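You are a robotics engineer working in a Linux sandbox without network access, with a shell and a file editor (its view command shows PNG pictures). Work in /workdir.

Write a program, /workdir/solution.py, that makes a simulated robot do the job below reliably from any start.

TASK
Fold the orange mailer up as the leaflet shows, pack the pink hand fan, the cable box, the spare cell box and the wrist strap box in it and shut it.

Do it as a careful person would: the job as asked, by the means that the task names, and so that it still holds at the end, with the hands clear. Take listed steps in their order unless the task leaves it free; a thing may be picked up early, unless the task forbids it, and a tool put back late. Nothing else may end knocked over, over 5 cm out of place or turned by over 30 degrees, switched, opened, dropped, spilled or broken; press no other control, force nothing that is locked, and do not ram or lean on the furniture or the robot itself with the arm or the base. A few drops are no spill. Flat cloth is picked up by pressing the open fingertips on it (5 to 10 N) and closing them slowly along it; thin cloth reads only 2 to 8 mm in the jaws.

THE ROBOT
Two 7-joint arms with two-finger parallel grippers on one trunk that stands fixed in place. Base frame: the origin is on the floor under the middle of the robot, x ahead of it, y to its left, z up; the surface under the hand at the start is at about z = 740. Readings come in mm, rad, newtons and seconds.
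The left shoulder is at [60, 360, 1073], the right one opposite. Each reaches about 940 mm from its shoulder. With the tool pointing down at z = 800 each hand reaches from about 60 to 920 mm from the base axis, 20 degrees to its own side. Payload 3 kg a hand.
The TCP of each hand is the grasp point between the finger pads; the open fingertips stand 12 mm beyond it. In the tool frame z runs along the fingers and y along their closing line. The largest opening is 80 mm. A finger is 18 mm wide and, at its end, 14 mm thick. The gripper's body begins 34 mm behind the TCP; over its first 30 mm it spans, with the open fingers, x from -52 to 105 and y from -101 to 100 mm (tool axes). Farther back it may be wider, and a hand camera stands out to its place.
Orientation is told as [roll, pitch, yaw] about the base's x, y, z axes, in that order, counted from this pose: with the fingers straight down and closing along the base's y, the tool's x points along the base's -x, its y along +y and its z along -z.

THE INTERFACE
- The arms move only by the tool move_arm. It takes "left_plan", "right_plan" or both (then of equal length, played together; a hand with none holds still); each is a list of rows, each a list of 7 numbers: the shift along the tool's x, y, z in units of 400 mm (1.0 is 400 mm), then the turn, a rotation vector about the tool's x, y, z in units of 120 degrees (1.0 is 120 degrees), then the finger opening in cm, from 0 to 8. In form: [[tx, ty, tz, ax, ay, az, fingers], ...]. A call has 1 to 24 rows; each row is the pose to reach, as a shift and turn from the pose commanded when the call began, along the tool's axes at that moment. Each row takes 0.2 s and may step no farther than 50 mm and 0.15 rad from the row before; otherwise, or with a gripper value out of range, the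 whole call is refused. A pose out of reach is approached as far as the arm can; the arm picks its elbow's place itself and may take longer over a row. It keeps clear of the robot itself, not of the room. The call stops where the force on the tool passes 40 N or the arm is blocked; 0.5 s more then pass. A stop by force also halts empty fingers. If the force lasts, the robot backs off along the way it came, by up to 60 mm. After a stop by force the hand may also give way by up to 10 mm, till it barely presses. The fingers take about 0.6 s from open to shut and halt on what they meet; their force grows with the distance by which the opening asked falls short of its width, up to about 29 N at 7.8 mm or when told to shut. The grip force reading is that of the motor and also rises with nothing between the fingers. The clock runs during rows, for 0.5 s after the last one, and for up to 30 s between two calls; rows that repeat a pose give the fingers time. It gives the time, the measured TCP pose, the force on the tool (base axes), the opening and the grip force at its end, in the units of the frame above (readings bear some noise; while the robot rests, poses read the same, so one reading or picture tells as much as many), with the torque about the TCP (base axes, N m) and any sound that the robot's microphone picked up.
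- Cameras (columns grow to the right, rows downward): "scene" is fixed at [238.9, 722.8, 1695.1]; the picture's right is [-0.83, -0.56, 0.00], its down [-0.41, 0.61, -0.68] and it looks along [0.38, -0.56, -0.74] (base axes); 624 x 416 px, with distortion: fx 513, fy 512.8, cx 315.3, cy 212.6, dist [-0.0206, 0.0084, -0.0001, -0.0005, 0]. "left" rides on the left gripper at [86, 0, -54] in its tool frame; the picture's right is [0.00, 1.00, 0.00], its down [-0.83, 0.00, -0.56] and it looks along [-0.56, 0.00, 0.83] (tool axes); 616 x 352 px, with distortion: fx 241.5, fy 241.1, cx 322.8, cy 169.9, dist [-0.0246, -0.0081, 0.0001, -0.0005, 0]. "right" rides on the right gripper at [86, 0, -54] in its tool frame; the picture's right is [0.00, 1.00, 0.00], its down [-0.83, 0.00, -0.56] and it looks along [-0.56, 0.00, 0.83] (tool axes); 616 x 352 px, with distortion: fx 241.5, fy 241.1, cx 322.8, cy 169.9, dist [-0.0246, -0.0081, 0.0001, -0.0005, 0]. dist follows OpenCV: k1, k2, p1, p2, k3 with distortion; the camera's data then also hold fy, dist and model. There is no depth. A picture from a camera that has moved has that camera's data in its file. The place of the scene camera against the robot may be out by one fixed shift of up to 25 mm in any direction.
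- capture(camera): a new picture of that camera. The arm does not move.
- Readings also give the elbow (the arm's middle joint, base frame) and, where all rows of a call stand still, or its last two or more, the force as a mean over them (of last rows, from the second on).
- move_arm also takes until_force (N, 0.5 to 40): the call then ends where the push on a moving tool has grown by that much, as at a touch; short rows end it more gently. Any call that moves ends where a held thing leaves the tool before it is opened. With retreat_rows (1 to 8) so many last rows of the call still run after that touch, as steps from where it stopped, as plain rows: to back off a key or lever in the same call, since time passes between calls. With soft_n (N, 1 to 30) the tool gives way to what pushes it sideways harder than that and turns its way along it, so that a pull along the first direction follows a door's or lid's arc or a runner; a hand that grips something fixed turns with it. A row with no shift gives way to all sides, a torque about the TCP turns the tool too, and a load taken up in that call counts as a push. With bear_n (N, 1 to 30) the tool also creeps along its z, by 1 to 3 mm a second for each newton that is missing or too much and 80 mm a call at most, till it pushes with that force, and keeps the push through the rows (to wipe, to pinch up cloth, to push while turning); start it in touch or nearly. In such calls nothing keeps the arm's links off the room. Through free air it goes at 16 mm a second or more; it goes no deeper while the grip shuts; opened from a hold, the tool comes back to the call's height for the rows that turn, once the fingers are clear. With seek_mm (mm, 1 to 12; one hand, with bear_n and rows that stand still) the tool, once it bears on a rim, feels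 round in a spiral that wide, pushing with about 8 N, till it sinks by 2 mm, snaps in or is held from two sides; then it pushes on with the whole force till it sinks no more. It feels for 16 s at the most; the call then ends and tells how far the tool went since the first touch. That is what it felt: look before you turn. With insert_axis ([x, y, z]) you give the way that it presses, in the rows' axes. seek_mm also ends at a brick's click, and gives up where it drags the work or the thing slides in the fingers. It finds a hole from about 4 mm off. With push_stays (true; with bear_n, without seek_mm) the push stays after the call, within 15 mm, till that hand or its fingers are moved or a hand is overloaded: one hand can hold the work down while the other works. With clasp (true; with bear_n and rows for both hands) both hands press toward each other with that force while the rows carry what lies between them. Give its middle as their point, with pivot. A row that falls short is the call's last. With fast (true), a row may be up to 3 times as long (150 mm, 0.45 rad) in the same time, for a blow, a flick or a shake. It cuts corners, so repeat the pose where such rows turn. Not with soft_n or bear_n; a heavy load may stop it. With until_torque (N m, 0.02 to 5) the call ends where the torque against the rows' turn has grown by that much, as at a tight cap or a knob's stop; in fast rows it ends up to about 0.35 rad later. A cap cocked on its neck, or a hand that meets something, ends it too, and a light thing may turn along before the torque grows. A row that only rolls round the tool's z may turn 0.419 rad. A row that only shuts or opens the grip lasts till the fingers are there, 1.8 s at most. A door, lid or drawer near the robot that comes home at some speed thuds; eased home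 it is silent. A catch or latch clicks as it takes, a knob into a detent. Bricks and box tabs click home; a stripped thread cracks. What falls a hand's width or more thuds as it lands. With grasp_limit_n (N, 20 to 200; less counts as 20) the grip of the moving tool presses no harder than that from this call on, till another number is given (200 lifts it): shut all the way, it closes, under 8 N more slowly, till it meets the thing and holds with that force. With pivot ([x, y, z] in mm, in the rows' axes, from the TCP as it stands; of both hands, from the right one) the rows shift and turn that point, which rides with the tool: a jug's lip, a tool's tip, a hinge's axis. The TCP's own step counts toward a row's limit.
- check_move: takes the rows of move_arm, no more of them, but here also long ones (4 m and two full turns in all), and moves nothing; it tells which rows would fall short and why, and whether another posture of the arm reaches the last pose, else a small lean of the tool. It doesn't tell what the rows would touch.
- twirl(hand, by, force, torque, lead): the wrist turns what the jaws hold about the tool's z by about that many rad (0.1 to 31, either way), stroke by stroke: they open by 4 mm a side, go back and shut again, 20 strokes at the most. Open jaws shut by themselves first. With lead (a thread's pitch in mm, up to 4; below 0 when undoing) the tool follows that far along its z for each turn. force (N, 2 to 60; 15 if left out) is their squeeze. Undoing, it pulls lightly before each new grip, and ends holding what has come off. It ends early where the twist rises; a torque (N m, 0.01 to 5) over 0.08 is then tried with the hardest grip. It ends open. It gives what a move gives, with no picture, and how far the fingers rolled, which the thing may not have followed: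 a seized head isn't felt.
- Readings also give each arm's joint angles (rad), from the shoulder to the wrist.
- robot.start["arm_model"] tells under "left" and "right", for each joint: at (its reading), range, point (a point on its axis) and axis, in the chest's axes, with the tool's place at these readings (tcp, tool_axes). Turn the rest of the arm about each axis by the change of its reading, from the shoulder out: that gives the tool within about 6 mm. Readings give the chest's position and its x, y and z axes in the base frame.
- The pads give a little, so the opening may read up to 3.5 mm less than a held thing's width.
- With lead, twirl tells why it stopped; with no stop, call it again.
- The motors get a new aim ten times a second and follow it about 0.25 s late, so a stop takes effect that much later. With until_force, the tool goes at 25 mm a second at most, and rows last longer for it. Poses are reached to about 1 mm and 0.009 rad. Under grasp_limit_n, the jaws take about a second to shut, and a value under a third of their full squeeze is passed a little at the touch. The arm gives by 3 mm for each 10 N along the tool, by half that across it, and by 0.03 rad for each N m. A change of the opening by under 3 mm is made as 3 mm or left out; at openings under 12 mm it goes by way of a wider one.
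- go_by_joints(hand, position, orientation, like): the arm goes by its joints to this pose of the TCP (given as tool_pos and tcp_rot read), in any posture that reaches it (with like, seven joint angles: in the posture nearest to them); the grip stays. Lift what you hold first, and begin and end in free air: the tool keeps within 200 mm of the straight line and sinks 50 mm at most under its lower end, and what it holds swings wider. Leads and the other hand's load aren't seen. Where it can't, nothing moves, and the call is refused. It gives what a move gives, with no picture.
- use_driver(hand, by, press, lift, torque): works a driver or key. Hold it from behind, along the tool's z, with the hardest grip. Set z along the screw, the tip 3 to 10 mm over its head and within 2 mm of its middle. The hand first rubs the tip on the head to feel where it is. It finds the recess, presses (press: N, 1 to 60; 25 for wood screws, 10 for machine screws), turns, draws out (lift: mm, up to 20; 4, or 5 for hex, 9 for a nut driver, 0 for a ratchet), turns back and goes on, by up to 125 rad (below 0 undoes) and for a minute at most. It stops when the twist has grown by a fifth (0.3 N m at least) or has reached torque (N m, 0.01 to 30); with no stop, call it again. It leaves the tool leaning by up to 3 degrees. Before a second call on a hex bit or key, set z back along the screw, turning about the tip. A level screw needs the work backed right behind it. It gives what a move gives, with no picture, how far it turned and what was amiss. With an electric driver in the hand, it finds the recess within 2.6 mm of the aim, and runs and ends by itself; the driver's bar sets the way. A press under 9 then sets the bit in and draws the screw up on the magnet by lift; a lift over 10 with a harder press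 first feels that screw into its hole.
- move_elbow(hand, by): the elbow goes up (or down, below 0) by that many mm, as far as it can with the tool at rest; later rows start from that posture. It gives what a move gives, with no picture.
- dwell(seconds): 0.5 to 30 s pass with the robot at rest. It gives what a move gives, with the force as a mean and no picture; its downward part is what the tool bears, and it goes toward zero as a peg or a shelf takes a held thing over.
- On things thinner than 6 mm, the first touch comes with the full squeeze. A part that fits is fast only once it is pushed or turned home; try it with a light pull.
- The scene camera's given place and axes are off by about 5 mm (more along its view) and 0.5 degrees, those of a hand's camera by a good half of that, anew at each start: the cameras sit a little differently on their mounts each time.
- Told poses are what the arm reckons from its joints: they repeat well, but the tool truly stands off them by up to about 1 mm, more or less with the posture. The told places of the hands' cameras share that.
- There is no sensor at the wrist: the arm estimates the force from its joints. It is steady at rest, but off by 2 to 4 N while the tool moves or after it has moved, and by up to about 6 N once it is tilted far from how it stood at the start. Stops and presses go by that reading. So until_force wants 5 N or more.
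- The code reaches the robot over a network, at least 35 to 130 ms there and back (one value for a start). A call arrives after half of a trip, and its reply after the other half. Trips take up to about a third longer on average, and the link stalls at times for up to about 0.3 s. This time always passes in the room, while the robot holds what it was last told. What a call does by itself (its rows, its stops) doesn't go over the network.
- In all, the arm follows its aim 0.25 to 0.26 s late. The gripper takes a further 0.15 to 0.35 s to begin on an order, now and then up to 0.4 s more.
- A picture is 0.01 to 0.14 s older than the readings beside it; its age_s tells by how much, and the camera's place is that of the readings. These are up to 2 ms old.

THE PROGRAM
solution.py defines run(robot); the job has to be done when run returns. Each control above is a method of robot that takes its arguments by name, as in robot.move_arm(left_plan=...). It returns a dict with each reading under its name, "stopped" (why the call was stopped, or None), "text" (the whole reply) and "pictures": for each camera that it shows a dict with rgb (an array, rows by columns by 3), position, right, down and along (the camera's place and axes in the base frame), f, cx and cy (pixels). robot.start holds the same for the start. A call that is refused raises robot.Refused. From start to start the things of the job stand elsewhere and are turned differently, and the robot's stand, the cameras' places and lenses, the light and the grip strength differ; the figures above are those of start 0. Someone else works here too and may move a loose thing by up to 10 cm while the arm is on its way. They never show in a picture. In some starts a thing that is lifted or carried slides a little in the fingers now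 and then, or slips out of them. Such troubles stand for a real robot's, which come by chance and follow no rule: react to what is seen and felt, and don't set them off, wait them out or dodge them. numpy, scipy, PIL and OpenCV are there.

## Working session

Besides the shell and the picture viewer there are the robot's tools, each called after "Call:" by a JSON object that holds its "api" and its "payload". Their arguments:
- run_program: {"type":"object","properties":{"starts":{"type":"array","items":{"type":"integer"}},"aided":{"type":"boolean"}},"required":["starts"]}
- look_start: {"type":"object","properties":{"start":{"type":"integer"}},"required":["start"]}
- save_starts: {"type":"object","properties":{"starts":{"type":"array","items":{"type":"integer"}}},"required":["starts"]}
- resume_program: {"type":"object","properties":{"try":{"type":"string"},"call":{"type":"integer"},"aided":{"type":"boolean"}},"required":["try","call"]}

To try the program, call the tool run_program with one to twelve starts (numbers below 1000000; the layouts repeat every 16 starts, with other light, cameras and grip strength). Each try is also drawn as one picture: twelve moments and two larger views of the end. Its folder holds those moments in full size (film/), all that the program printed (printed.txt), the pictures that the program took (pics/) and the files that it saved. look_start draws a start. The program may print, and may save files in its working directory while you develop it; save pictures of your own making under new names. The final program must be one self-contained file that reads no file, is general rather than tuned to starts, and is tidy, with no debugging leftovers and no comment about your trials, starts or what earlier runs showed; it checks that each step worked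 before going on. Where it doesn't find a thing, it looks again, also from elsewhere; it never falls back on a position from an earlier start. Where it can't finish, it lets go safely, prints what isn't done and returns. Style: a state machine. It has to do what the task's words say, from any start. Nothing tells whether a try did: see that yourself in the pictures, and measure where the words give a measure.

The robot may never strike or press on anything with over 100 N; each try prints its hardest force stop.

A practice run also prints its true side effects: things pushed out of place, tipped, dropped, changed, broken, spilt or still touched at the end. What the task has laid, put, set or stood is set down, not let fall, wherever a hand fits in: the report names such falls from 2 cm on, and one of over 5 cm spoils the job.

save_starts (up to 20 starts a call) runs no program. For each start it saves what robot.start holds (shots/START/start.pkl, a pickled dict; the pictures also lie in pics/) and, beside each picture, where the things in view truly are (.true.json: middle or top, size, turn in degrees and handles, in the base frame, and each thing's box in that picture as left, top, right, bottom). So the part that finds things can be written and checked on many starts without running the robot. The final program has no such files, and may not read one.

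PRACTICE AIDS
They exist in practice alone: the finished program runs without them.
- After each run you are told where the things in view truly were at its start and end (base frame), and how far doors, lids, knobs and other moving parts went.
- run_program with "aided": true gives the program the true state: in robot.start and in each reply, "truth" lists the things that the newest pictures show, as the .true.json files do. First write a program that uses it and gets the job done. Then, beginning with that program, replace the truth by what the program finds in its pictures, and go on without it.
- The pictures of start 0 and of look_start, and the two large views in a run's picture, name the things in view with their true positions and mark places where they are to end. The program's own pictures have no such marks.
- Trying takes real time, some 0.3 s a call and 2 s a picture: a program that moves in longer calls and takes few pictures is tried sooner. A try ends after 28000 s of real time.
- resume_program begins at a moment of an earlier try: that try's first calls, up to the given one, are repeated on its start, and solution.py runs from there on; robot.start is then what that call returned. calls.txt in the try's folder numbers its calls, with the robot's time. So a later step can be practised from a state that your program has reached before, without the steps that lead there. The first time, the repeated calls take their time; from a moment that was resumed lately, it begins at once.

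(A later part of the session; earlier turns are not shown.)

```bash
cd /workdir; cat dev/plan.py; cat dev/t18.py
```

```text
from itertools import chain, islice, product
from scene import *
# ---------------------------------------------------------------- planning
# A zone is a list of boxes, in the mailer's frame, that the card or the hands will pass through.

MARGIN = 12.0
MIDDLE = vec(0, 59, 0)                       # the blank's centre of mass, and the centre of its turns


def space(half_width, y0, y1, underside=0):
    return vec(-half_width, min(y0, y1), underside), vec(half_width, max(y0, y1), 1000)


STATION_ZONE = [space(100, 0, 350), space(175, -145, 272), space(262, -165, 185), space(310, -50, 50),
                space(335, -105, 105, 45), space(410, -25, 25, 40), space(430, -105, 175, 90), space(110, 0, 385, 90)]


def clearance(boxes, points):
    """How far each point stays from the nearest box; below 0 inside one."""
    low, high = np.moveaxis(np.array(boxes), 1, 0)
    return np.maximum(low - points[:, None], points[:, None] - high).max(2).min(1)


def hand_parts(gap):
    """Boxes in the tool frame around fingers, body, socket and camera, and the room above them."""
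    return [((-9, -gap / 2 - 15, -40), (9, gap / 2 + 15, TIP)), ((-31, -101, -300), (31, 101, -34)),
            ((-52, -18, -300), (0, 18, -45)), ((0, -16, -300), (105, 16, -47))]


def card_zone(mailer):
    return [(low, vec(*high[:2], 1000)) for low, high in mailer.bounds()]


def flap_zone(mailer, flap):
    def beyond(distance):
        return flap.crease - flap.inward[1] * (flap.length + distance)

    return card_zone(mailer) + [space(60, 0, beyond(32)), space(120, 0, beyond(75), 45), space(45, 0, beyond(135), 40)]


def slide_zone(mailer, flap):
    return card_zone(mailer) + [space(130, flap.crease - 105, flap.crease + 105, 80)]


class Planner:
    """Chooses where the mailer is worked on, how it gets there and where goods wait."""

    def __init__(self, scene):
        self.scene, self.mailer, self.ground = scene, scene.mailer, scene.ground
        self.clouds = {name: good.cloud() for name, good in scene.goods.items()}

    def in_the_way(self, zone, frames):
        return [name for name, cloud in self.clouds.items()
                if any(clearance(zone, frame.local(cloud)).min() < MARGIN for frame in frames)]

    def hindrance(self, zone, frames):
        """A cost in mm of travel for goods to clear away, and for nearing other things or the table's edge."""
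        room = np.array([min(clearance(zone, frame.local(self.ground.obstacles)).min(initial=99) - 25,
                             frame.point(MIDDLE)[0] - self.ground.edge - 55) for frame in frames])
        return 60 * len(self.in_the_way(zone, frames)) - 20 * np.minimum(room, 0).sum()

    def station(self):
        """The place, square to the robot, where the box is erected, packed and shut."""
        frames = [Frame(x, y, -90, 1 if y <= 0 else -1) for x in range(440, 541, 10) for y in range(-90, 61, 10)]
        frames = [f for f in frames if spare_reach(f.worker, tuck_grip(f, 0, 97)) > 5]
        return min(frames, key=lambda f: abs(f.x - 505) + abs(f.y) / 2 + 10 * max(0, self.ground.edge + 85 - f.x)
                   + self.hindrance(STATION_ZONE, [f]))

    def can_fold(self, flap, frame, spare):
        pin = flap.pinned(frame)
        return (frame.side * frame.direction(flap.inward)[1] > -0.2 and pin.p[0] > self.ground.edge + 20 + spare
                and all(comfortable(frame.worker, flap.raked(frame, a), spare) for a in (30, 10, flap.overbend))
                and comfortable(frame.helper, pin, spare))

    def place_to_fold(self, flap, station):
        """A place where this flap can be raised, not far off the way to the station."""
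        ends = self.mailer.frame(), station

        def travel(frame):
            return sum(np.hypot(np.linalg.norm(frame.point(MIDDLE) - end.point(MIDDLE)), 3 * wrap(frame.yaw - end.yaw))
                       for end in ends)

        frames = [Frame(x, y, yaw, side) for x in range(380, 641, 20) for y in range(-200, 161, 30)
                  for yaw in range(-180, 180, 12) for side in SIDES]
        workable = islice((f for f in sorted(frames, key=travel) if self.can_fold(flap, f, 35)), 120)
        zone = flap_zone(self.mailer, flap)
        return sorted(workable, key=lambda f: travel(f) + self.hindrance(zone, [f]))

    def route(self, handles, goals):
        """The handle, the side of its hand's camera and the frames on the way to the first goal that can be had."""
        start = self.mailer.frame()
        for goal in goals:
            spin, shift = wrap(goal.yaw - start.yaw), goal.point(MIDDLE) - start.point(MIDDLE)
            routes = []
            for detour in product((0, -40, 40, -80, 80), repeat=2):
                frames = []
                for t in np.linspace(0, 1, 9):
                    middle = start.point(MIDDLE) + t * shift + sind(180 * t) * vec(*detour, 0)
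                    frames.append(Frame(*(middle - turn(UP, start.yaw + t * spin) @ MIDDLE)[:2], start.yaw + t * spin))
                routes += [(np.hypot(*detour) + self.hindrance(slide_zone(self.mailer, flap), frames), flap, frames)
                           for flap in handles]
            for _, flap, frames in sorted(routes, key=lambda route: route[0]):
                own_side = -1 if frames[4].point((0, flap.crease, 0))[1] > 0 else 1
                for side, camera in product((own_side, -own_side), SIDES):
                    mirrored = [frame.on(side) for frame in frames]
                    if all(comfortable(f.worker, flap.handle(f, camera, 86), 8) for f in mirrored):
                        return flap, camera, mirrored
        raise StepFailed("the mailer can't be brought into reach")

    def crowding(self, pose, points, room):
        """By how much a hand at this pose would come nearer to the points than it should."""
        return max(0, room - clearance(hand_parts(pose.gap), (points - pose.p) @ pose.R).min(initial=room))

    def grip(self, name, place=None):
        """The best way to take one of the goods, as (hand, grip, pose); grips fit for packing come first."""
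        good, choices = place or self.scene.goods[name], []
        others = np.vstack([self.mailer.cloud(), *(cloud for other, cloud in self.clouds.items() if other != name)])
        hand = HANDS[int(good["y"] < self.mailer["y"])]
        for grip, play, lean in product(good.grips(), (28, 12), (0, 12, -12, 24, -24)):
            pose = good.frame().pose(grip.tips, leaning(grip.camera, lean), grip.camera, min(80, grip.width + play))
            if comfortable(hand, pose, 0) and not self.crowding(pose, others, 3):
                grip = grip._replace(packs=grip.packs and not lean)
                rank = self.crowding(pose, self.ground.obstacles, 3), not grip.packs, abs(lean), -play, pose.R[0, 0]
                choices.append((rank, hand, grip, pose))
        return min(choices, key=lambda choice: choice[0], default=(None,) * 4)[1:]

    def parking(self, name, hand, pose, claims):
        """The nearest place for one of the goods outside all claims, each a zone with its frames,
        and the pose there of the hand that holds it."""
        good, card = self.scene.goods[name], self.mailer.bounds()
        others = [(other.bounds(), other.frame()) for other in self.scene.goods.values() if other is not good]

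        def held(place):
            return Pose(place.frame().point(good.frame().local(pose.p)), turn(UP, place["yaw"] - good["yaw"]) @ pose.R, pose.gap)

        def is_free(place):
            if not comfortable(hand, held(place), 10):
                return False
            cloud = place.frame().point(good.frame().local(self.clouds[name]))
            on_the_way = np.vstack([t * cloud + (1 - t) * self.clouds[name] for t in (0.4, 0.7)])
            return (self.ground.is_free(cloud, 30)
                    and all(clearance(zone, frame.local(cloud)).min() > 2 * MARGIN for zone, frames in claims for frame in frames)
                    and all(clearance(bounds, frame.local(cloud)).min() > 3 * MARGIN for bounds, frame in others)
                    and clearance(card, self.mailer.frame().local(on_the_way)).min() > MARGIN
                    and not self.crowding(held(place), self.ground.obstacles, MARGIN))

        def is_handy(place):
            taker, grip, taking = self.grip(name, place)
            return (grip and grip.packs and comfortable(taker, taking, 30)
                    and not self.crowding(taking, self.ground.obstacles, MARGIN))

        moves = product(range(-320, 321, 16), range(-320, 321, 16), range(-75, 76, 25))
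        places = (good.moved(move).but({"yaw": good["yaw"] + move[2]}) for move in sorted(moves, key=np.linalg.norm))
        free = list(islice(filter(is_free, places), 200))
        for place in chain(filter(is_handy, free), free):
            return place, held(place)
        raise StepFailed(f"there is no free spot for the {name}")
"dry run of the decisions on random layouts: t18.py first count"
import sys,glob,pickle,time,types
from job import *
def grounds():
    G={}
    for d in sorted(glob.glob('/workdir/runs/07[679]*')):
        G[int(d.split('start')[1])%16]=pickle.load(open(min(glob.glob(d+'/state*.pkl')),'rb'))['scene']['ground']
    return G
G=grounds()
def layout(seed):
    r=np.random.default_rng(seed); g=G[sorted(G)[seed%len(G)]]
    while True:
        yaw=r.uniform(-180,180); mid=vec(g.edge+r.uniform(140,300),r.uniform(-150,65),0); o=mid-turn(UP,yaw)@MIDDLE
        m=Mailer(dict.fromkeys(PANELS,0.0),colour='orange',x=o[0],y=o[1],yaw=yaw)
        if not 460<mid[0]<650 or clearance(card_zone(m),m.frame().local(g.obstacles)).min(initial=99)<15: continue
        goods={}
        for n in GOODS:
            for _ in range(60):
                x,y=(r.uniform(g.edge+90,g.edge+280),r.uniform(240,450)) if 'fan' in n else (r.uniform(g.edge+45,g.edge+420),r.uniform(g.span[0]+45,g.span[0]+280))
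                t=GOODS[n].but(dict(x=x,y=y,yaw=r.uniform(-40,40) if 'fan' in n else r.uniform(-180,180))); c=t.cloud()
                if g.is_free(c,8) and clearance(card_zone(m),m.frame().local(c)).min()>15 and all(clearance(q.bounds(),q.frame().local(c)).min()>22 for q in goods.values()): goods[n]=t; break
        if len(goods)==4: return g,m,goods
def dry(seed,hook=None):
    g,m,goods=layout(seed); job=Job.__new__(Job); sc=job.scene=Scene(None); job.expected,job.tries={},Counter()
    sc.ground,sc.mailer,sc.goods=g,m,goods; log=[f"{seed} edge{g.edge:.0f} ({m['x']:.0f},{m['y']:.0f},{m['yaw']:.0f})"]; bad=False
    job.station=Planner(sc).station()
    def room(zone,frames): return min(clearance(zone,f.local(g.obstacles)).min(initial=99) for f in frames)
    for k in range(40):
        try:
            s=job.choose()
            if hook: hook(job,s)
            if not isinstance(s,partial): log.append('GIVEUP'); bad=True; break
            n,a=s.func.__name__,s.args
            if n=='raise_flap':
                d=room(flap_zone(m,a[0]),[m.frame()]); m[a[0].name]=84 if a[0].name=='front' else 65; log.append(a[0].name+'RL'[a[1]<0]+(f'!{d:.0f}' if d<0 else '')); bad|=d<-10
            elif n=='move_mailer':
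                d=room(slide_zone(m,a[0]),a[2]); f=a[2][-1]; m.update(x=f.x,y=f.y,yaw=f.yaw); log.append('mv'+(f'!{d:.0f}' if d<0 else '')); bad|=d<-10
            elif n=='clear_away':
                hand,grip,pose=Planner(sc).grip(a[0])
                if not grip: raise StepFailed('no grip '+a[0])
                sc.goods[a[0]],_=Planner(sc).parking(a[0],hand,pose,a[1]+[(STATION_ZONE,[job.station]),(card_zone(m),[m.frame()])]); log.append('pk'+a[0][:2])
            elif n=='raise_back':
                m.update(back=89,front=89,lid=1,tuck=3,x=job.station.x,y=job.station.y,yaw=-90); m.update({(q,s):90 for q in SIDE_WALL for s in SIDES}); sc.latched=set(SIDES)
            elif n=='pack': sc.packed[a[0]]=sc.goods.pop(a[0]).but(dict(zip('xy',m.frame().point((0,30,0)))))
            elif n=='turn_wing': break
            else: log.append(n)
        except StepFailed as e: log.append('FAIL '+str(e)); bad=True; break
    return bad,' '.join(log)
if __name__=='__main__':
    a,n=map(int,sys.argv[1:3])
    for seed in range(a,a+n):
        t=time.process_time(); bad,o=dry(seed); print('BAD' if bad else 'ok',o,f'{time.process_time()-t:.0f}s',flush=True)
```

```bash
cd /workdir; cat dev/job.py
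```

```text
from contextlib import suppress
from collections import Counter
from functools import partial
from pack import *
# ---------------------------------------------------------------- the state machine


class Job:
    """Each state is a method that returns the next one. After every piece of hand work
    comes `check`, which looks at the mailer, and `choose`, which goes by what was seen."""

    TRIES = 12

    def __init__(self, robot):
        self.arms = Arms(robot)
        self.scene = Scene(self.arms)
        self.station = None
        self.expected, self.tries = {}, Counter()

    def run(self, state):
        while state:
            try:
                state = state()
            except (StepFailed, self.arms.robot.Refused) as trouble:
                print("Backing off:", trouble)
                state = self.recover

    def attempt(self, state, subject, *details):
        self.tries[state, subject] += 1
        return partial(state, subject, *details) if self.tries[state, subject] <= self.TRIES else self.give_up

    def with_room(self, zone, frames, *work):
        """That piece of work, or first the clearing away of goods that lie in its zone."""
        for name in Planner(self.scene).in_the_way(zone, frames):
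            return self.attempt(self.clear_away, name, [(zone, frames)])
        return self.attempt(*work)

    def astray(self):
        """Whether the mailer needs bringing to the station; once a wing is in, its handle is out of reach."""
        mailer = self.scene.mailer
        mark, play, spin = (250 * REAR, 15, 9) if mailer["back"] < 35 else (MIDDLE, 45, 14)
        shift = np.linalg.norm(mailer.frame().point(mark) - self.station.point(mark))
        wings_in = max(mailer["wing", side] for side in SIDES) > 30
        return not wings_in and (shift > play or abs(wrap(mailer["yaw"] - self.station.yaw)) > spin)

    def survey(self):
        self.scene.survey()
        self.station = Planner(self.scene).station()
        return self.check

    def check(self):
        self.scene.track(self.expected)
        self.expected = {}
        return self.choose

    def choose(self):
        scene, mailer = self.scene, self.scene.mailer
        if scene.missing():
            return self.attempt(self.search_goods, len(scene.packed))
        planner = Planner(scene)
        flat = [flap for flap in FLAPS if mailer[flap.name] < flap.enough and mailer["back"] < 35]
        for spare, flap, side in product((12, -12, -30) if len(flat) == 2 else (12,), flat, SIDES):
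            if planner.can_fold(flap, mailer.frame(side), spare):
                return self.with_room(flap_zone(mailer, flap), [mailer.frame()], self.raise_flap, flap, side)
        if flat or self.astray():
            goals = planner.place_to_fold(flat[0], self.station) if flat else [self.station]
            handles = [flap for flap in FLAPS if flap not in flat] if mailer["back"] < 35 else FLAPS[:1]
            flap, camera, frames = planner.route(handles, goals)
            return self.with_room(slide_zone(mailer, flap), frames, self.move_mailer, flap, camera, frames)
        ears = [s for s in SIDES if min(mailer["front ear", s], mailer["back ear", s]) < 55 and mailer["outer", s] < 15]
        if mailer["back"] < 77 and len(ears) == 2:
            return self.with_room(STATION_ZONE, [self.station], self.raise_back, self.station.side)
        for side in ears:
            return self.attempt(self.turn_ears, side)
        for side in set(SIDES) - scene.latched:
            return self.attempt(self.lock_side, side)
        for name, good in scene.packed.items():
            if isinstance(good, Fan) and len(scene.packed) == 1 and mailer.frame().local(good.frame().origin)[1] < 20:
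                return self.attempt(self.stow_fan, name)
        grips = {name: planner.grip(name)[1] for name in GOODS if name in scene.goods}
        for name, grip in grips.items():
            if grip:
                return self.attempt(self.pack, name) if grip.packs else self.attempt(self.clear_away, name, [])
        if grips:
            return self.give_up
        if mailer["lid"] > 83:
            return None
        for side in SIDES:
            if mailer["wing", side] < 68 and mailer["lid"] < 20:
                return self.attempt(self.turn_wing, side)
        slope = 90 - mailer["lid"]
        if slope < 50 and (ridge(slope) + 68.6 * ray(slope - mailer["tuck"]))[1] < -80:
            return self.attempt(self.reopen, self.station.side)
        return self.attempt(self.shut, self.station.side)

    def search_goods(self, _):
        scene = self.scene
        if len(scene.latched) == 2:
            self.arms.go("right", upright(scene.mailer.frame(), (270, -50, 200), OUT))
            look_inside(scene, "right")
        scene.find_goods(scene.wide_views())
        return self.check

    def clear_away(self, name, claims):
        park(self.scene, name, claims + [(STATION_ZONE, [self.station]), (card_zone(self.scene.mailer), [self.scene.mailer.frame()])])
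        return self.check

    def raise_flap(self, flap, side):
        self.expected = {flap.name: flap.enough + 10}
        flap.fold(self.scene, self.scene.mailer.frame(side), retry=self.tries[self.raise_flap, flap] - 1)
        return self.check

    def move_mailer(self, flap, camera, frames):
        slide(self.scene, flap, camera, frames)
        return self.check

    def raise_back(self, side):
        self.expected = {"back": 85, "lid": 1, "tuck": 3}
        fold_back_wall(self.scene, self.scene.mailer.frame(side))
        return self.check

    def turn_ears(self, side):
        fold_ears(self.scene, self.scene.mailer.frame(side))
        self.expected = {("back ear", side): 79, ("front ear", side): 79}
        return self.check

    def lock_side(self, side):
        self.expected = {(name, side): 90 for name in SIDE_WALL}
        if fold_side(self.scene, self.scene.mailer.frame(side)):
            self.scene.latched.add(side)
        return self.check

    def pack(self, name):
        put_in = pack_fan if isinstance(GOODS[name], Fan) else pack_carton
        look_inside(self.scene, put_in(self.scene, name))
        return self.check

    def stow_fan(self, name):
        look_inside(self.scene, push_fan_back(self.scene, self.scene.packed[name]))
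        return self.check

    def turn_wing(self, side):
        self.expected = {("wing", side): 82}
        fold_wing(self.scene, self.scene.mailer.frame(side))
        return self.check

    def shut(self, side):
        self.expected = {"lid": 90, "tuck": 90, ("wing", 1): 90, ("wing", -1): 90}
        shut_lid(self.scene, self.scene.mailer.frame(side))
        return self.check

    def reopen(self, side):
        self.expected = {"lid": 8}
        reopen_lid(self.scene, self.scene.mailer.frame(side))
        return self.check

    def recover(self):
        self.tries[self.recover] += 1
        if self.tries[self.recover] > 5 * self.TRIES:
            return self.give_up
        self.arms.back_off()
        self.scene.rest()
        return self.check if self.scene.mailer else self.survey

    def give_up(self):
        scene, undone = self.scene, []
        if len(scene.latched) < 2:
            undone.append("the mailer is not folded up")
        undone += [f"the {name} is not packed" for name in GOODS if name not in scene.packed]
        print("Not done:", ", ".join(undone + ["the mailer is not shut"]))
        with suppress(StepFailed, self.arms.robot.Refused):
            self.arms.back_off()


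def run(robot):
    job = Job(robot)
    job.run(job.survey)
```

```bash
cd /workdir; cat dev/motion.py dev/model.py
```

```text
import re

import numpy as np
from scipy.spatial.transform import Rotation

HANDS = ("left", "right")
SIDES = (1, -1)
MIRROR = {"left": -1, "right": 1}
ROWS = 22                                    # per call, which keeps its turn under half a circle
TABLE_Z = 740.0
TIP = 12.0                                   # fingertips beyond the TCP
SHOULDER = {"left": np.array([60.0, 360.0]), "right": np.array([60.0, -360.0])}
TOOL_DOWN = np.diag([-1.0, 1.0, -1.0])
UP = np.array([0.0, 0.0, 1.0])


class StepFailed(Exception):
    """A step did not have its effect; the state machine decides what follows."""


class OutOfReach(StepFailed):
    """An arm could not follow its rows in the posture that it has."""


def sind(a):
    return np.sin(np.radians(a))


def cosd(a):
    return np.cos(np.radians(a))


def vec(*v):
    return np.array(v, float)


def unit(v):
    return np.asarray(v, float) / np.linalg.norm(v)


def turn(axis, degrees):
    return Rotation.from_rotvec(unit(axis) * np.radians(degrees)).as_matrix()


def wrap(degrees, period=360.0):
    return (degrees + period / 2) % period - period / 2


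def sweep(a, b, step):
    """Values from a (left out) to b, no farther apart than step."""
    return np.linspace(a, b, max(1, int(np.ceil(abs(b - a) / step))) + 1)[1:]


class Pose:
    """A TCP pose in the base frame, with the opening of the jaws in mm."""

    def __init__(self, p, R, gap):
        self.p, self.R, self.gap = np.array(p, float), R, float(gap)

    def moved(self, shift):
        return Pose(self.p + shift, self.R, self.gap)

    def opened(self, gap):
        return Pose(self.p, self.R, gap)

    def turned(self, axis, degrees):
        return Pose(self.p, self.R @ turn(axis, degrees), self.gap)

    def at_height(self, z):
        return self.moved(UP * (TABLE_Z + z - self.p[2]))


def spare_reach(hand, pose):
    """How much farther, in mm, the arm could stretch at this pose."""
    wrist = pose.p - 210 * pose.R[:, 2] - np.r_[SHOULDER[hand], 1073.0]
    along = wrist @ pose.R[:, 2]
    return 715 - np.hypot(np.sqrt(wrist @ wrist - along ** 2) - 88, along)


def twist(hand, pose):
    """How far the camera has turned outward from facing the robot, within the wrist's range."""
    return 75 + wrap(MIRROR[hand] * np.degrees(np.arctan2(-pose.R[1, 0], -pose.R[0, 0])) - 75)


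def turn_between(hand, a, b):
    """The rotation vector from one pose to another, the long way round where the wrist needs it."""
    short, change = Rotation.from_matrix(a.R.T @ b.R).as_rotvec(), twist(hand, b) - twist(hand, a)
    if abs(change) > 150 and change * MIRROR[hand] * (a.R @ short)[2] < 0:
        return short - 2 * np.pi * unit(short)
    return short


def comfortable(hand, pose, spare):
    """Whether a pose with the fingers roughly down leaves the arm stretch, room and wrist twist."""
    wrist = (pose.p - 210 * pose.R[:, 2])[:2] - SHOULDER[hand]
    bearing = MIRROR[hand] * np.degrees(np.arctan2(wrist[1], wrist[0]))
    yaw, radius = twist(hand, pose), np.linalg.norm(wrist)
    bent_back = np.degrees(np.arccos(min(1, -pose.R[2, 2]))) * (pose.R[:2, 2] @ wrist > 0)
    return (spare_reach(hand, pose) > spare and radius > 303 + spare / 2 and wrist[0] > 170 + spare
            and bent_back < radius / 10 - 3 and -80 < yaw < 252 and -105 < yaw - bearing < 195)


class Frame:
    """A frame on the table top. With side -1 it is mirrored, so that one
    description of a fold serves both halves of the mailer and both hands."""

    def __init__(self, x, y, yaw, side=1):
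        self.x, self.y, self.yaw, self.side = x, y, yaw, side
        self.origin = vec(x, y, TABLE_Z)
        self.axes = turn(UP, yaw) @ np.diag([side, 1.0, 1.0])
        self.worker, self.helper = HANDS[::-side]

    def on(self, side):
        return Frame(self.x, self.y, self.yaw, side)

    def point(self, p):
        return self.origin + np.asarray(p, float) @ self.axes.T

    def direction(self, d):
        return self.axes @ np.asarray(d, float)

    def local(self, p):
        return (np.asarray(p, float) - self.origin) @ self.axes

    def pose(self, p, fingers, camera, gap, across=0.0, along=TIP):
        """The pose whose tool point (0, across, along) lies at p."""
        z = unit(self.direction(fingers))
        x = self.direction(camera)
        x = unit(x - z * (x @ z))
        R = np.column_stack([x, np.cross(z, x), z])
        return Pose(self.point(p) - R @ vec(0, self.side * across, along), R, gap)


class Arms:
    """Absolute moves of both arms on top of the robot's relative rows."""

    def __init__(self, robot):
        self.robot, self.reading = robot, robot.start
        self.aim = {hand: self.pose(hand) for hand in HANDS}
        self.clicks = 0
        self.trails = {}                     # the way that each loaded hand has come

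    def pose(self, hand):
        R = Rotation.from_euler("xyz", self.reading[hand + "_tcp_rot"]).as_matrix() @ TOOL_DOWN
        return Pose(self.reading[hand + "_tool_pos"], R, np.clip(self.gap(hand), 0, 80))

    def gap(self, hand):
        return self.reading[hand + "_grip_width"]

    def force(self, hand):
        return np.array(self.reading[hand + "_contact_force"])

    def holds(self, hand):
        return self.reading[hand + "_grasp_force"] > 3.5 and self.gap(hand) > self.aim[hand].gap + 1

    def go(self, hand, path, **options):
        return self.together({hand: path}, **options)

    def together(self, paths, step=40.0, swing=0.14, **options):
        """Lead hands through their waypoints in step; step and swing bound one row."""
        paths = {h: p if isinstance(p, list) else [p] for h, p in paths.items()}
        rows = {h: [self.aim[h]] for h in paths}
        for i in range(max(map(len, paths.values()))):
            legs = {h: (rows[h][-1], p[min(i, len(p) - 1)]) for h, p in paths.items()}
            turns = {h: turn_between(h, a, b) for h, (a, b) in legs.items()}
            count = max(max(np.linalg.norm(b.p - a.p) / step, np.linalg.norm(turns[h]) / swing)
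                        for h, (a, b) in legs.items())
            for t in sweep(0, 1, 1 / max(count, 1)):
                for h, (a, b) in legs.items():
                    R = a.R @ Rotation.from_rotvec(turns[h] * t).as_matrix()
                    rows[h].append(Pose(a.p + (b.p - a.p) * t, R, b.gap))
        for first in range(1, max(map(len, rows.values())), ROWS):
            aims = dict(self.aim)
            stop = self._play({h: r[first:first + ROWS] for h, r in rows.items()}, options)
            row = re.search(r"row (\d+)", stop or "")
            done = first + (int(row.group(1)) if row else 1 if stop else ROWS)
            for hand, trail in self.trails.items():
                trail += rows.get(hand, [])[first:done - bool(stop)]
            if stop and "held thing" in stop and not self.trails:
                rest = {h: rows[h][min(done, len(rows[h]) - 1):] if h in rows else [aims[h]] for h in HANDS}
                self.together({h: way[0] for h, way in rest.items()}, min(step, 2), swing, **options)
                return self.together(rest, step, swing, **options)
            if stop:
                raise (OutOfReach if "out of reach" in stop else StepFailed)(stop)

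    def _play(self, rows, options):
        plans = {}
        for hand, poses in rows.items():
            a = self.aim[hand]
            plans[hand + "_plan"] = [
                np.r_[a.R.T @ (b.p - a.p) / 400,
                      Rotation.from_matrix(a.R.T @ b.R).as_rotvec() / np.radians(120),
                      b.gap / 10].tolist() for b in poses]
        self._take(self.robot.move_arm(**plans, **options))
        self.aim.update({hand: poses[-1] for hand, poses in rows.items()})
        if self.reading["stopped"]:
            self._settle(HANDS)
            return self.reading["stopped"]
        short = re.findall(r"(left|right) hand out of reach\D*(\d+)", self.reading["text"])
        if any(np.linalg.norm(self.pose(hand).p - self.aim[hand].p) > 9 or int(row) < len(rows[hand]) for hand, row in short):
            self.aim.update({hand: poses[int(short[0][1]) - 1] for hand, poses in rows.items()})
            self._settle([hand for hand, _ in short])
            return f"row {short[0][1]} was out of reach"

    def _take(self, reading):
        self.reading = reading
        self.clicks += sum(line.count("click") for line in re.findall(r"heard:.*", reading["text"]))

    def _settle(self, hands):
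        for hand in hands:
            self.aim[hand] = self.pose(hand).opened(self.aim[hand].gap)

    def unwind(self, hand, pose):
        """If the arm has wound itself round, come to this pose in the plain posture,
        in which the elbow stands a little outward when the hand reaches down."""
        if 0 < self.reading[hand + "_joint angles"][2] < 0.6 and np.linalg.norm(self.aim[hand].p - pose.p) < 1:
            return
        rot = Rotation.from_matrix(pose.R @ TOOL_DOWN).as_euler("xyz")
        bearing = MIRROR[hand] * np.arctan2(*(pose.p[:2] - SHOULDER[hand])[::-1])
        like = [bearing - 0.3, 0.0, 0.3, 2.4, 0.4, 0.9, bearing - np.radians(twist(hand, pose))]
        self._take(self.robot.go_by_joints(hand=hand, position=pose.p.tolist(), orientation=rot.tolist(), like=like))
        self.aim[hand] = pose.opened(self.aim[hand].gap)

    def swing_elbow(self, hand, by):
        """Lower an elbow that stands outward, which takes the forearm away from the other one, or raise it."""
        if np.prod(self.reading[hand + "_joint angles"][1:3]) > 0:
            self._take(self.robot.move_elbow(hand=hand, by=by))

    def jaws(self, hand, gap):
        self.go(hand, self.aim[hand].opened(gap))

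    def release(self, hand, gap=30):
        """Open, and twist a little so that no card clings to a pad."""
        free = self.aim[hand].opened(gap)
        self.go(hand, free)
        self.go(hand, [free.turned(UP, 10), free.turned(UP, 10), free])

    def wait(self, seconds):
        while seconds >= 0.5:
            self._take(self.robot.dwell(seconds=min(seconds, 30)))
            seconds -= 30

    def press(self, hand, touch, depth):
        """Ease down on a level surface met at the pose touch, and aim depth mm into it."""
        self.go(hand, touch.moved(6 * UP), step=14)
        self.bear_down(hand, touch, depth)
        if self.force(hand)[2] > 26:
            self.go(hand, self.aim[hand].moved(UP * (self.force(hand)[2] - 23) / 3))

    def still_presses(self, hand):
        """A jolt can make a hand give way without a word, so a lost press is first renewed."""
        if self.force(hand)[2] < 8:
            aim = self.aim[hand]
            self._settle([hand])
            self.go(hand, aim, step=2)
        return self.force(hand)[2] >= 8

    def bear_down(self, hand, touch, depth):
        """The arm gives way outward as it presses, so its aim is also drawn toward the shoulder."""
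        inward = np.r_[unit(SHOULDER[hand] - touch.p[:2]), 0]
        self.go(hand, [touch, touch.moved((0.37 * inward - UP) * depth)], step=2)

    def rise(self, height):
        self.together({hand: aim.at_height(max(height, aim.p[2] - TABLE_Z)) for hand, aim in self.aim.items()}, step=25)

    def back_off(self):
        """Put back what is carried, let go and draw the hands out of the work, the one that presses last."""
        trails, self.trails = self.trails, {}
        for hand, trail in trails.items():
            if self.holds(hand):
                self.go(hand, trail[::-1], step=12)
        for hand in sorted(HANDS, key=lambda hand: self.force(hand)[2]):
            self.jaws(hand, max(self.pose(hand).gap, min(self.gap(hand) + 16, 50)))
            fingers = self.aim[hand].R[:, 2]
            self.go(hand, self.aim[hand].moved(10 * UP - fingers * (140 if fingers[2] > -0.5 else 45)), step=10)
        self.rise(300)

    def true_aims(self):
        """In free air each hand stands where it is told to, whatever stops have done to its aim."""
        self._settle([hand for hand in HANDS if np.linalg.norm(self.pose(hand).p - self.aim[hand].p) > 2.5])
from collections import namedtuple
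from motion import *
# ---------------------------------------------------------------- the things

CARD = 3.0


def slab(outline, low, high):
    """The corners of an upright convex prism."""
    return np.array([(x, y, z) for z in (low, high) for x, y in outline], float)


def rectangle(x0, x1, y0, y1):
    return [(x0, y0), (x1, y0), (x1, y1), (x0, y1)]


def die_cut():
    """The blank's panels as name: (parent, point on the crease, crease axis, corners).
    X runs along the base's long side and Y toward the lid; side panels carry their side."""
    tuck = [(97.5, 278.7), (97.5, 327), (94.5, 337), (87, 344.5), (77, 347.3)]
    ear = [(110, 72), (175.3, 72), (175.3, 126), (150, 139.5), (110, 142)]
    wing = [(102.3, 146), (120, 150), (135.5, 160.5), (150, 176), (167.7, 204), (167.7, 248.5), (102.3, 272)]
    panels = {"base": (None, (0, 0), (1, 0), rectangle(-113.2, 113.2, -69, 69)),
              "front": ("base", (0, -69), (-1, 0), rectangle(-110, 110, -144.6, -69)),
              "back": ("base", (0, 69), (1, 0), rectangle(-110, 110, 69, 144)),
              "lid": ("back", (0, 144), (1, 0), rectangle(-102.3, 102.3, 144, 278.7)),
              "tuck": ("lid", (0, 278.7), (1, 0), tuck + [(-x, y) for x, y in tuck[::-1]])}
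    for s in SIDES:
        for name, parent, crease, outline in (
                ("front ear", "front", 110, [(x, -y) for x, y in ear]),
                ("back ear", "back", 110, ear),
                ("wing", "lid", 102.3, wing),
                ("outer", "base", 113.2, rectangle(113.2, 188.4, -70.5, 70.5)),
                ("rim", ("outer", s), 188.4, rectangle(188.4, 195, -68, 68)),
                ("inner", ("rim", s), 195, [(195, -66.5), (268.7, -63.7), (268.7, 63.7), (195, 66.5)])):
            panels[name, s] = (parent, (s * crease, 0), (0, -s), [(s * x, y) for x, y in outline])
    return {name: (parent, vec(*crease, CARD / 2), vec(*axis, 0), slab(outline, 0, CARD))
            for name, (parent, crease, axis, outline) in panels.items()}


PANELS = die_cut()
SIDE_WALL = ("outer", "rim", "inner", "back ear", "front ear")
PLACE = ("x", "y", "yaw")
Grip = namedtuple("Grip", "tips camera width squeeze packs")


class Thing(dict):
    """What is known of a thing: its place on the table and the figures of its shape."""

    def frame(self, side=1):
        return Frame(self["x"], self["y"], self["yaw"], side)

    def but(self, changes):
        return type(self)({**self, **dict(changes)})

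    def moved(self, shift):
        return self.but({"x": self["x"] + shift[0], "y": self["y"] + shift[1]})

    def solids(self):
        frame = self.frame()
        return [frame.point(corners) + UP * self.get("z", 0) for corners in self.shape()]

    def bounds(self):
        """Boxes around the parts, in the thing's own frame."""
        return [(corners.min(0), corners.max(0)) for corners in self.shape()]

    def cloud(self):
        """Points spread over the tops of the parts."""
        points = [(x, y, high[2] + self.get("z", 0)) for low, high in self.bounds()
                  for x in (low[0], *sweep(low[0], high[0], 15)) for y in (low[1], *sweep(low[1], high[1], 15))]
        return self.frame().point(points)


class Mailer(Thing):
    """Also holds the angle of every crease, under the name of the panel that it carries."""

    def shape(self):
        placed = {None: (np.eye(3), np.zeros(3))}
        for name, (parent, crease, axis, _) in PANELS.items():
            R, shift = placed[parent]
            folded = R @ turn(axis, self[name]) if self[name] else R
            placed[name] = folded, shift + (R - folded) @ crease
        return [panel[3] @ placed[name][0].T + placed[name][1] for name, panel in PANELS.items()]


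class Carton(Thing):
    """A small box; its size is given as it lies: length, width, height."""

    period = 180

    def shape(self):
        length, width, height = self["size"]
        return [slab(rectangle(-length / 2, length / 2, -width / 2, width / 2), 0, height)]

    def postures(self):
        a, b, c = sorted(self["size"], reverse=True)
        return [self.but({"size": size}) for size in dict.fromkeys([(a, b, c), (a, c, b), (b, c, a)])]

    def grips(self):
        """The jaws stop just under the width, since the cartons are soft."""
        length, width, height = self["size"]
        return [Grip(vec(0, 0, max(7.5, height - 36)), vec(*camera, 0), span, span - 3, span == width)
                for camera, span in (((1, 0), width), ((-1, 0), width), ((0, 1), length), ((0, -1), length))]


class Fan(Thing):
    """The fan lies on the rim of its head and the end of its handle, the head toward X."""

    period = 360

    def shape(self):
        ring = [(cosd(a), sind(a)) for a in range(0, 360, 20)]
        head = slab([(59 + 27.5 * c, 27.5 + 27.5 * s) for c, s in ring], -27.5, 27.5)
        handle = slab([(-86, 6), (-80, 0), (30, 8), (27, 47), (-82, 40), (-87, 34)], -10.7, 10.7)
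        return [head[:, [0, 2, 1]], handle[:, [0, 2, 1]] + vec(0, self["offset"], 0)]

    def postures(self):
        return [self.but({"offset": offset}) for offset in (4.0, -4.0)]

    def grips(self):
        return [Grip(vec(-15, self["offset"], 31), vec(camera, 0, 0), 21.5, 0, camera < 0) for camera in SIDES]


GOODS = {"hand fan": Fan(colour="pink", offset=4.0),
         "spare cell box": Carton(colour="blue", size=(70, 24, 24)),
         "cable box": Carton(colour="white", size=(60, 36, 20)),
         "wrist strap box": Carton(colour="green", size=(50, 34, 18))}
```

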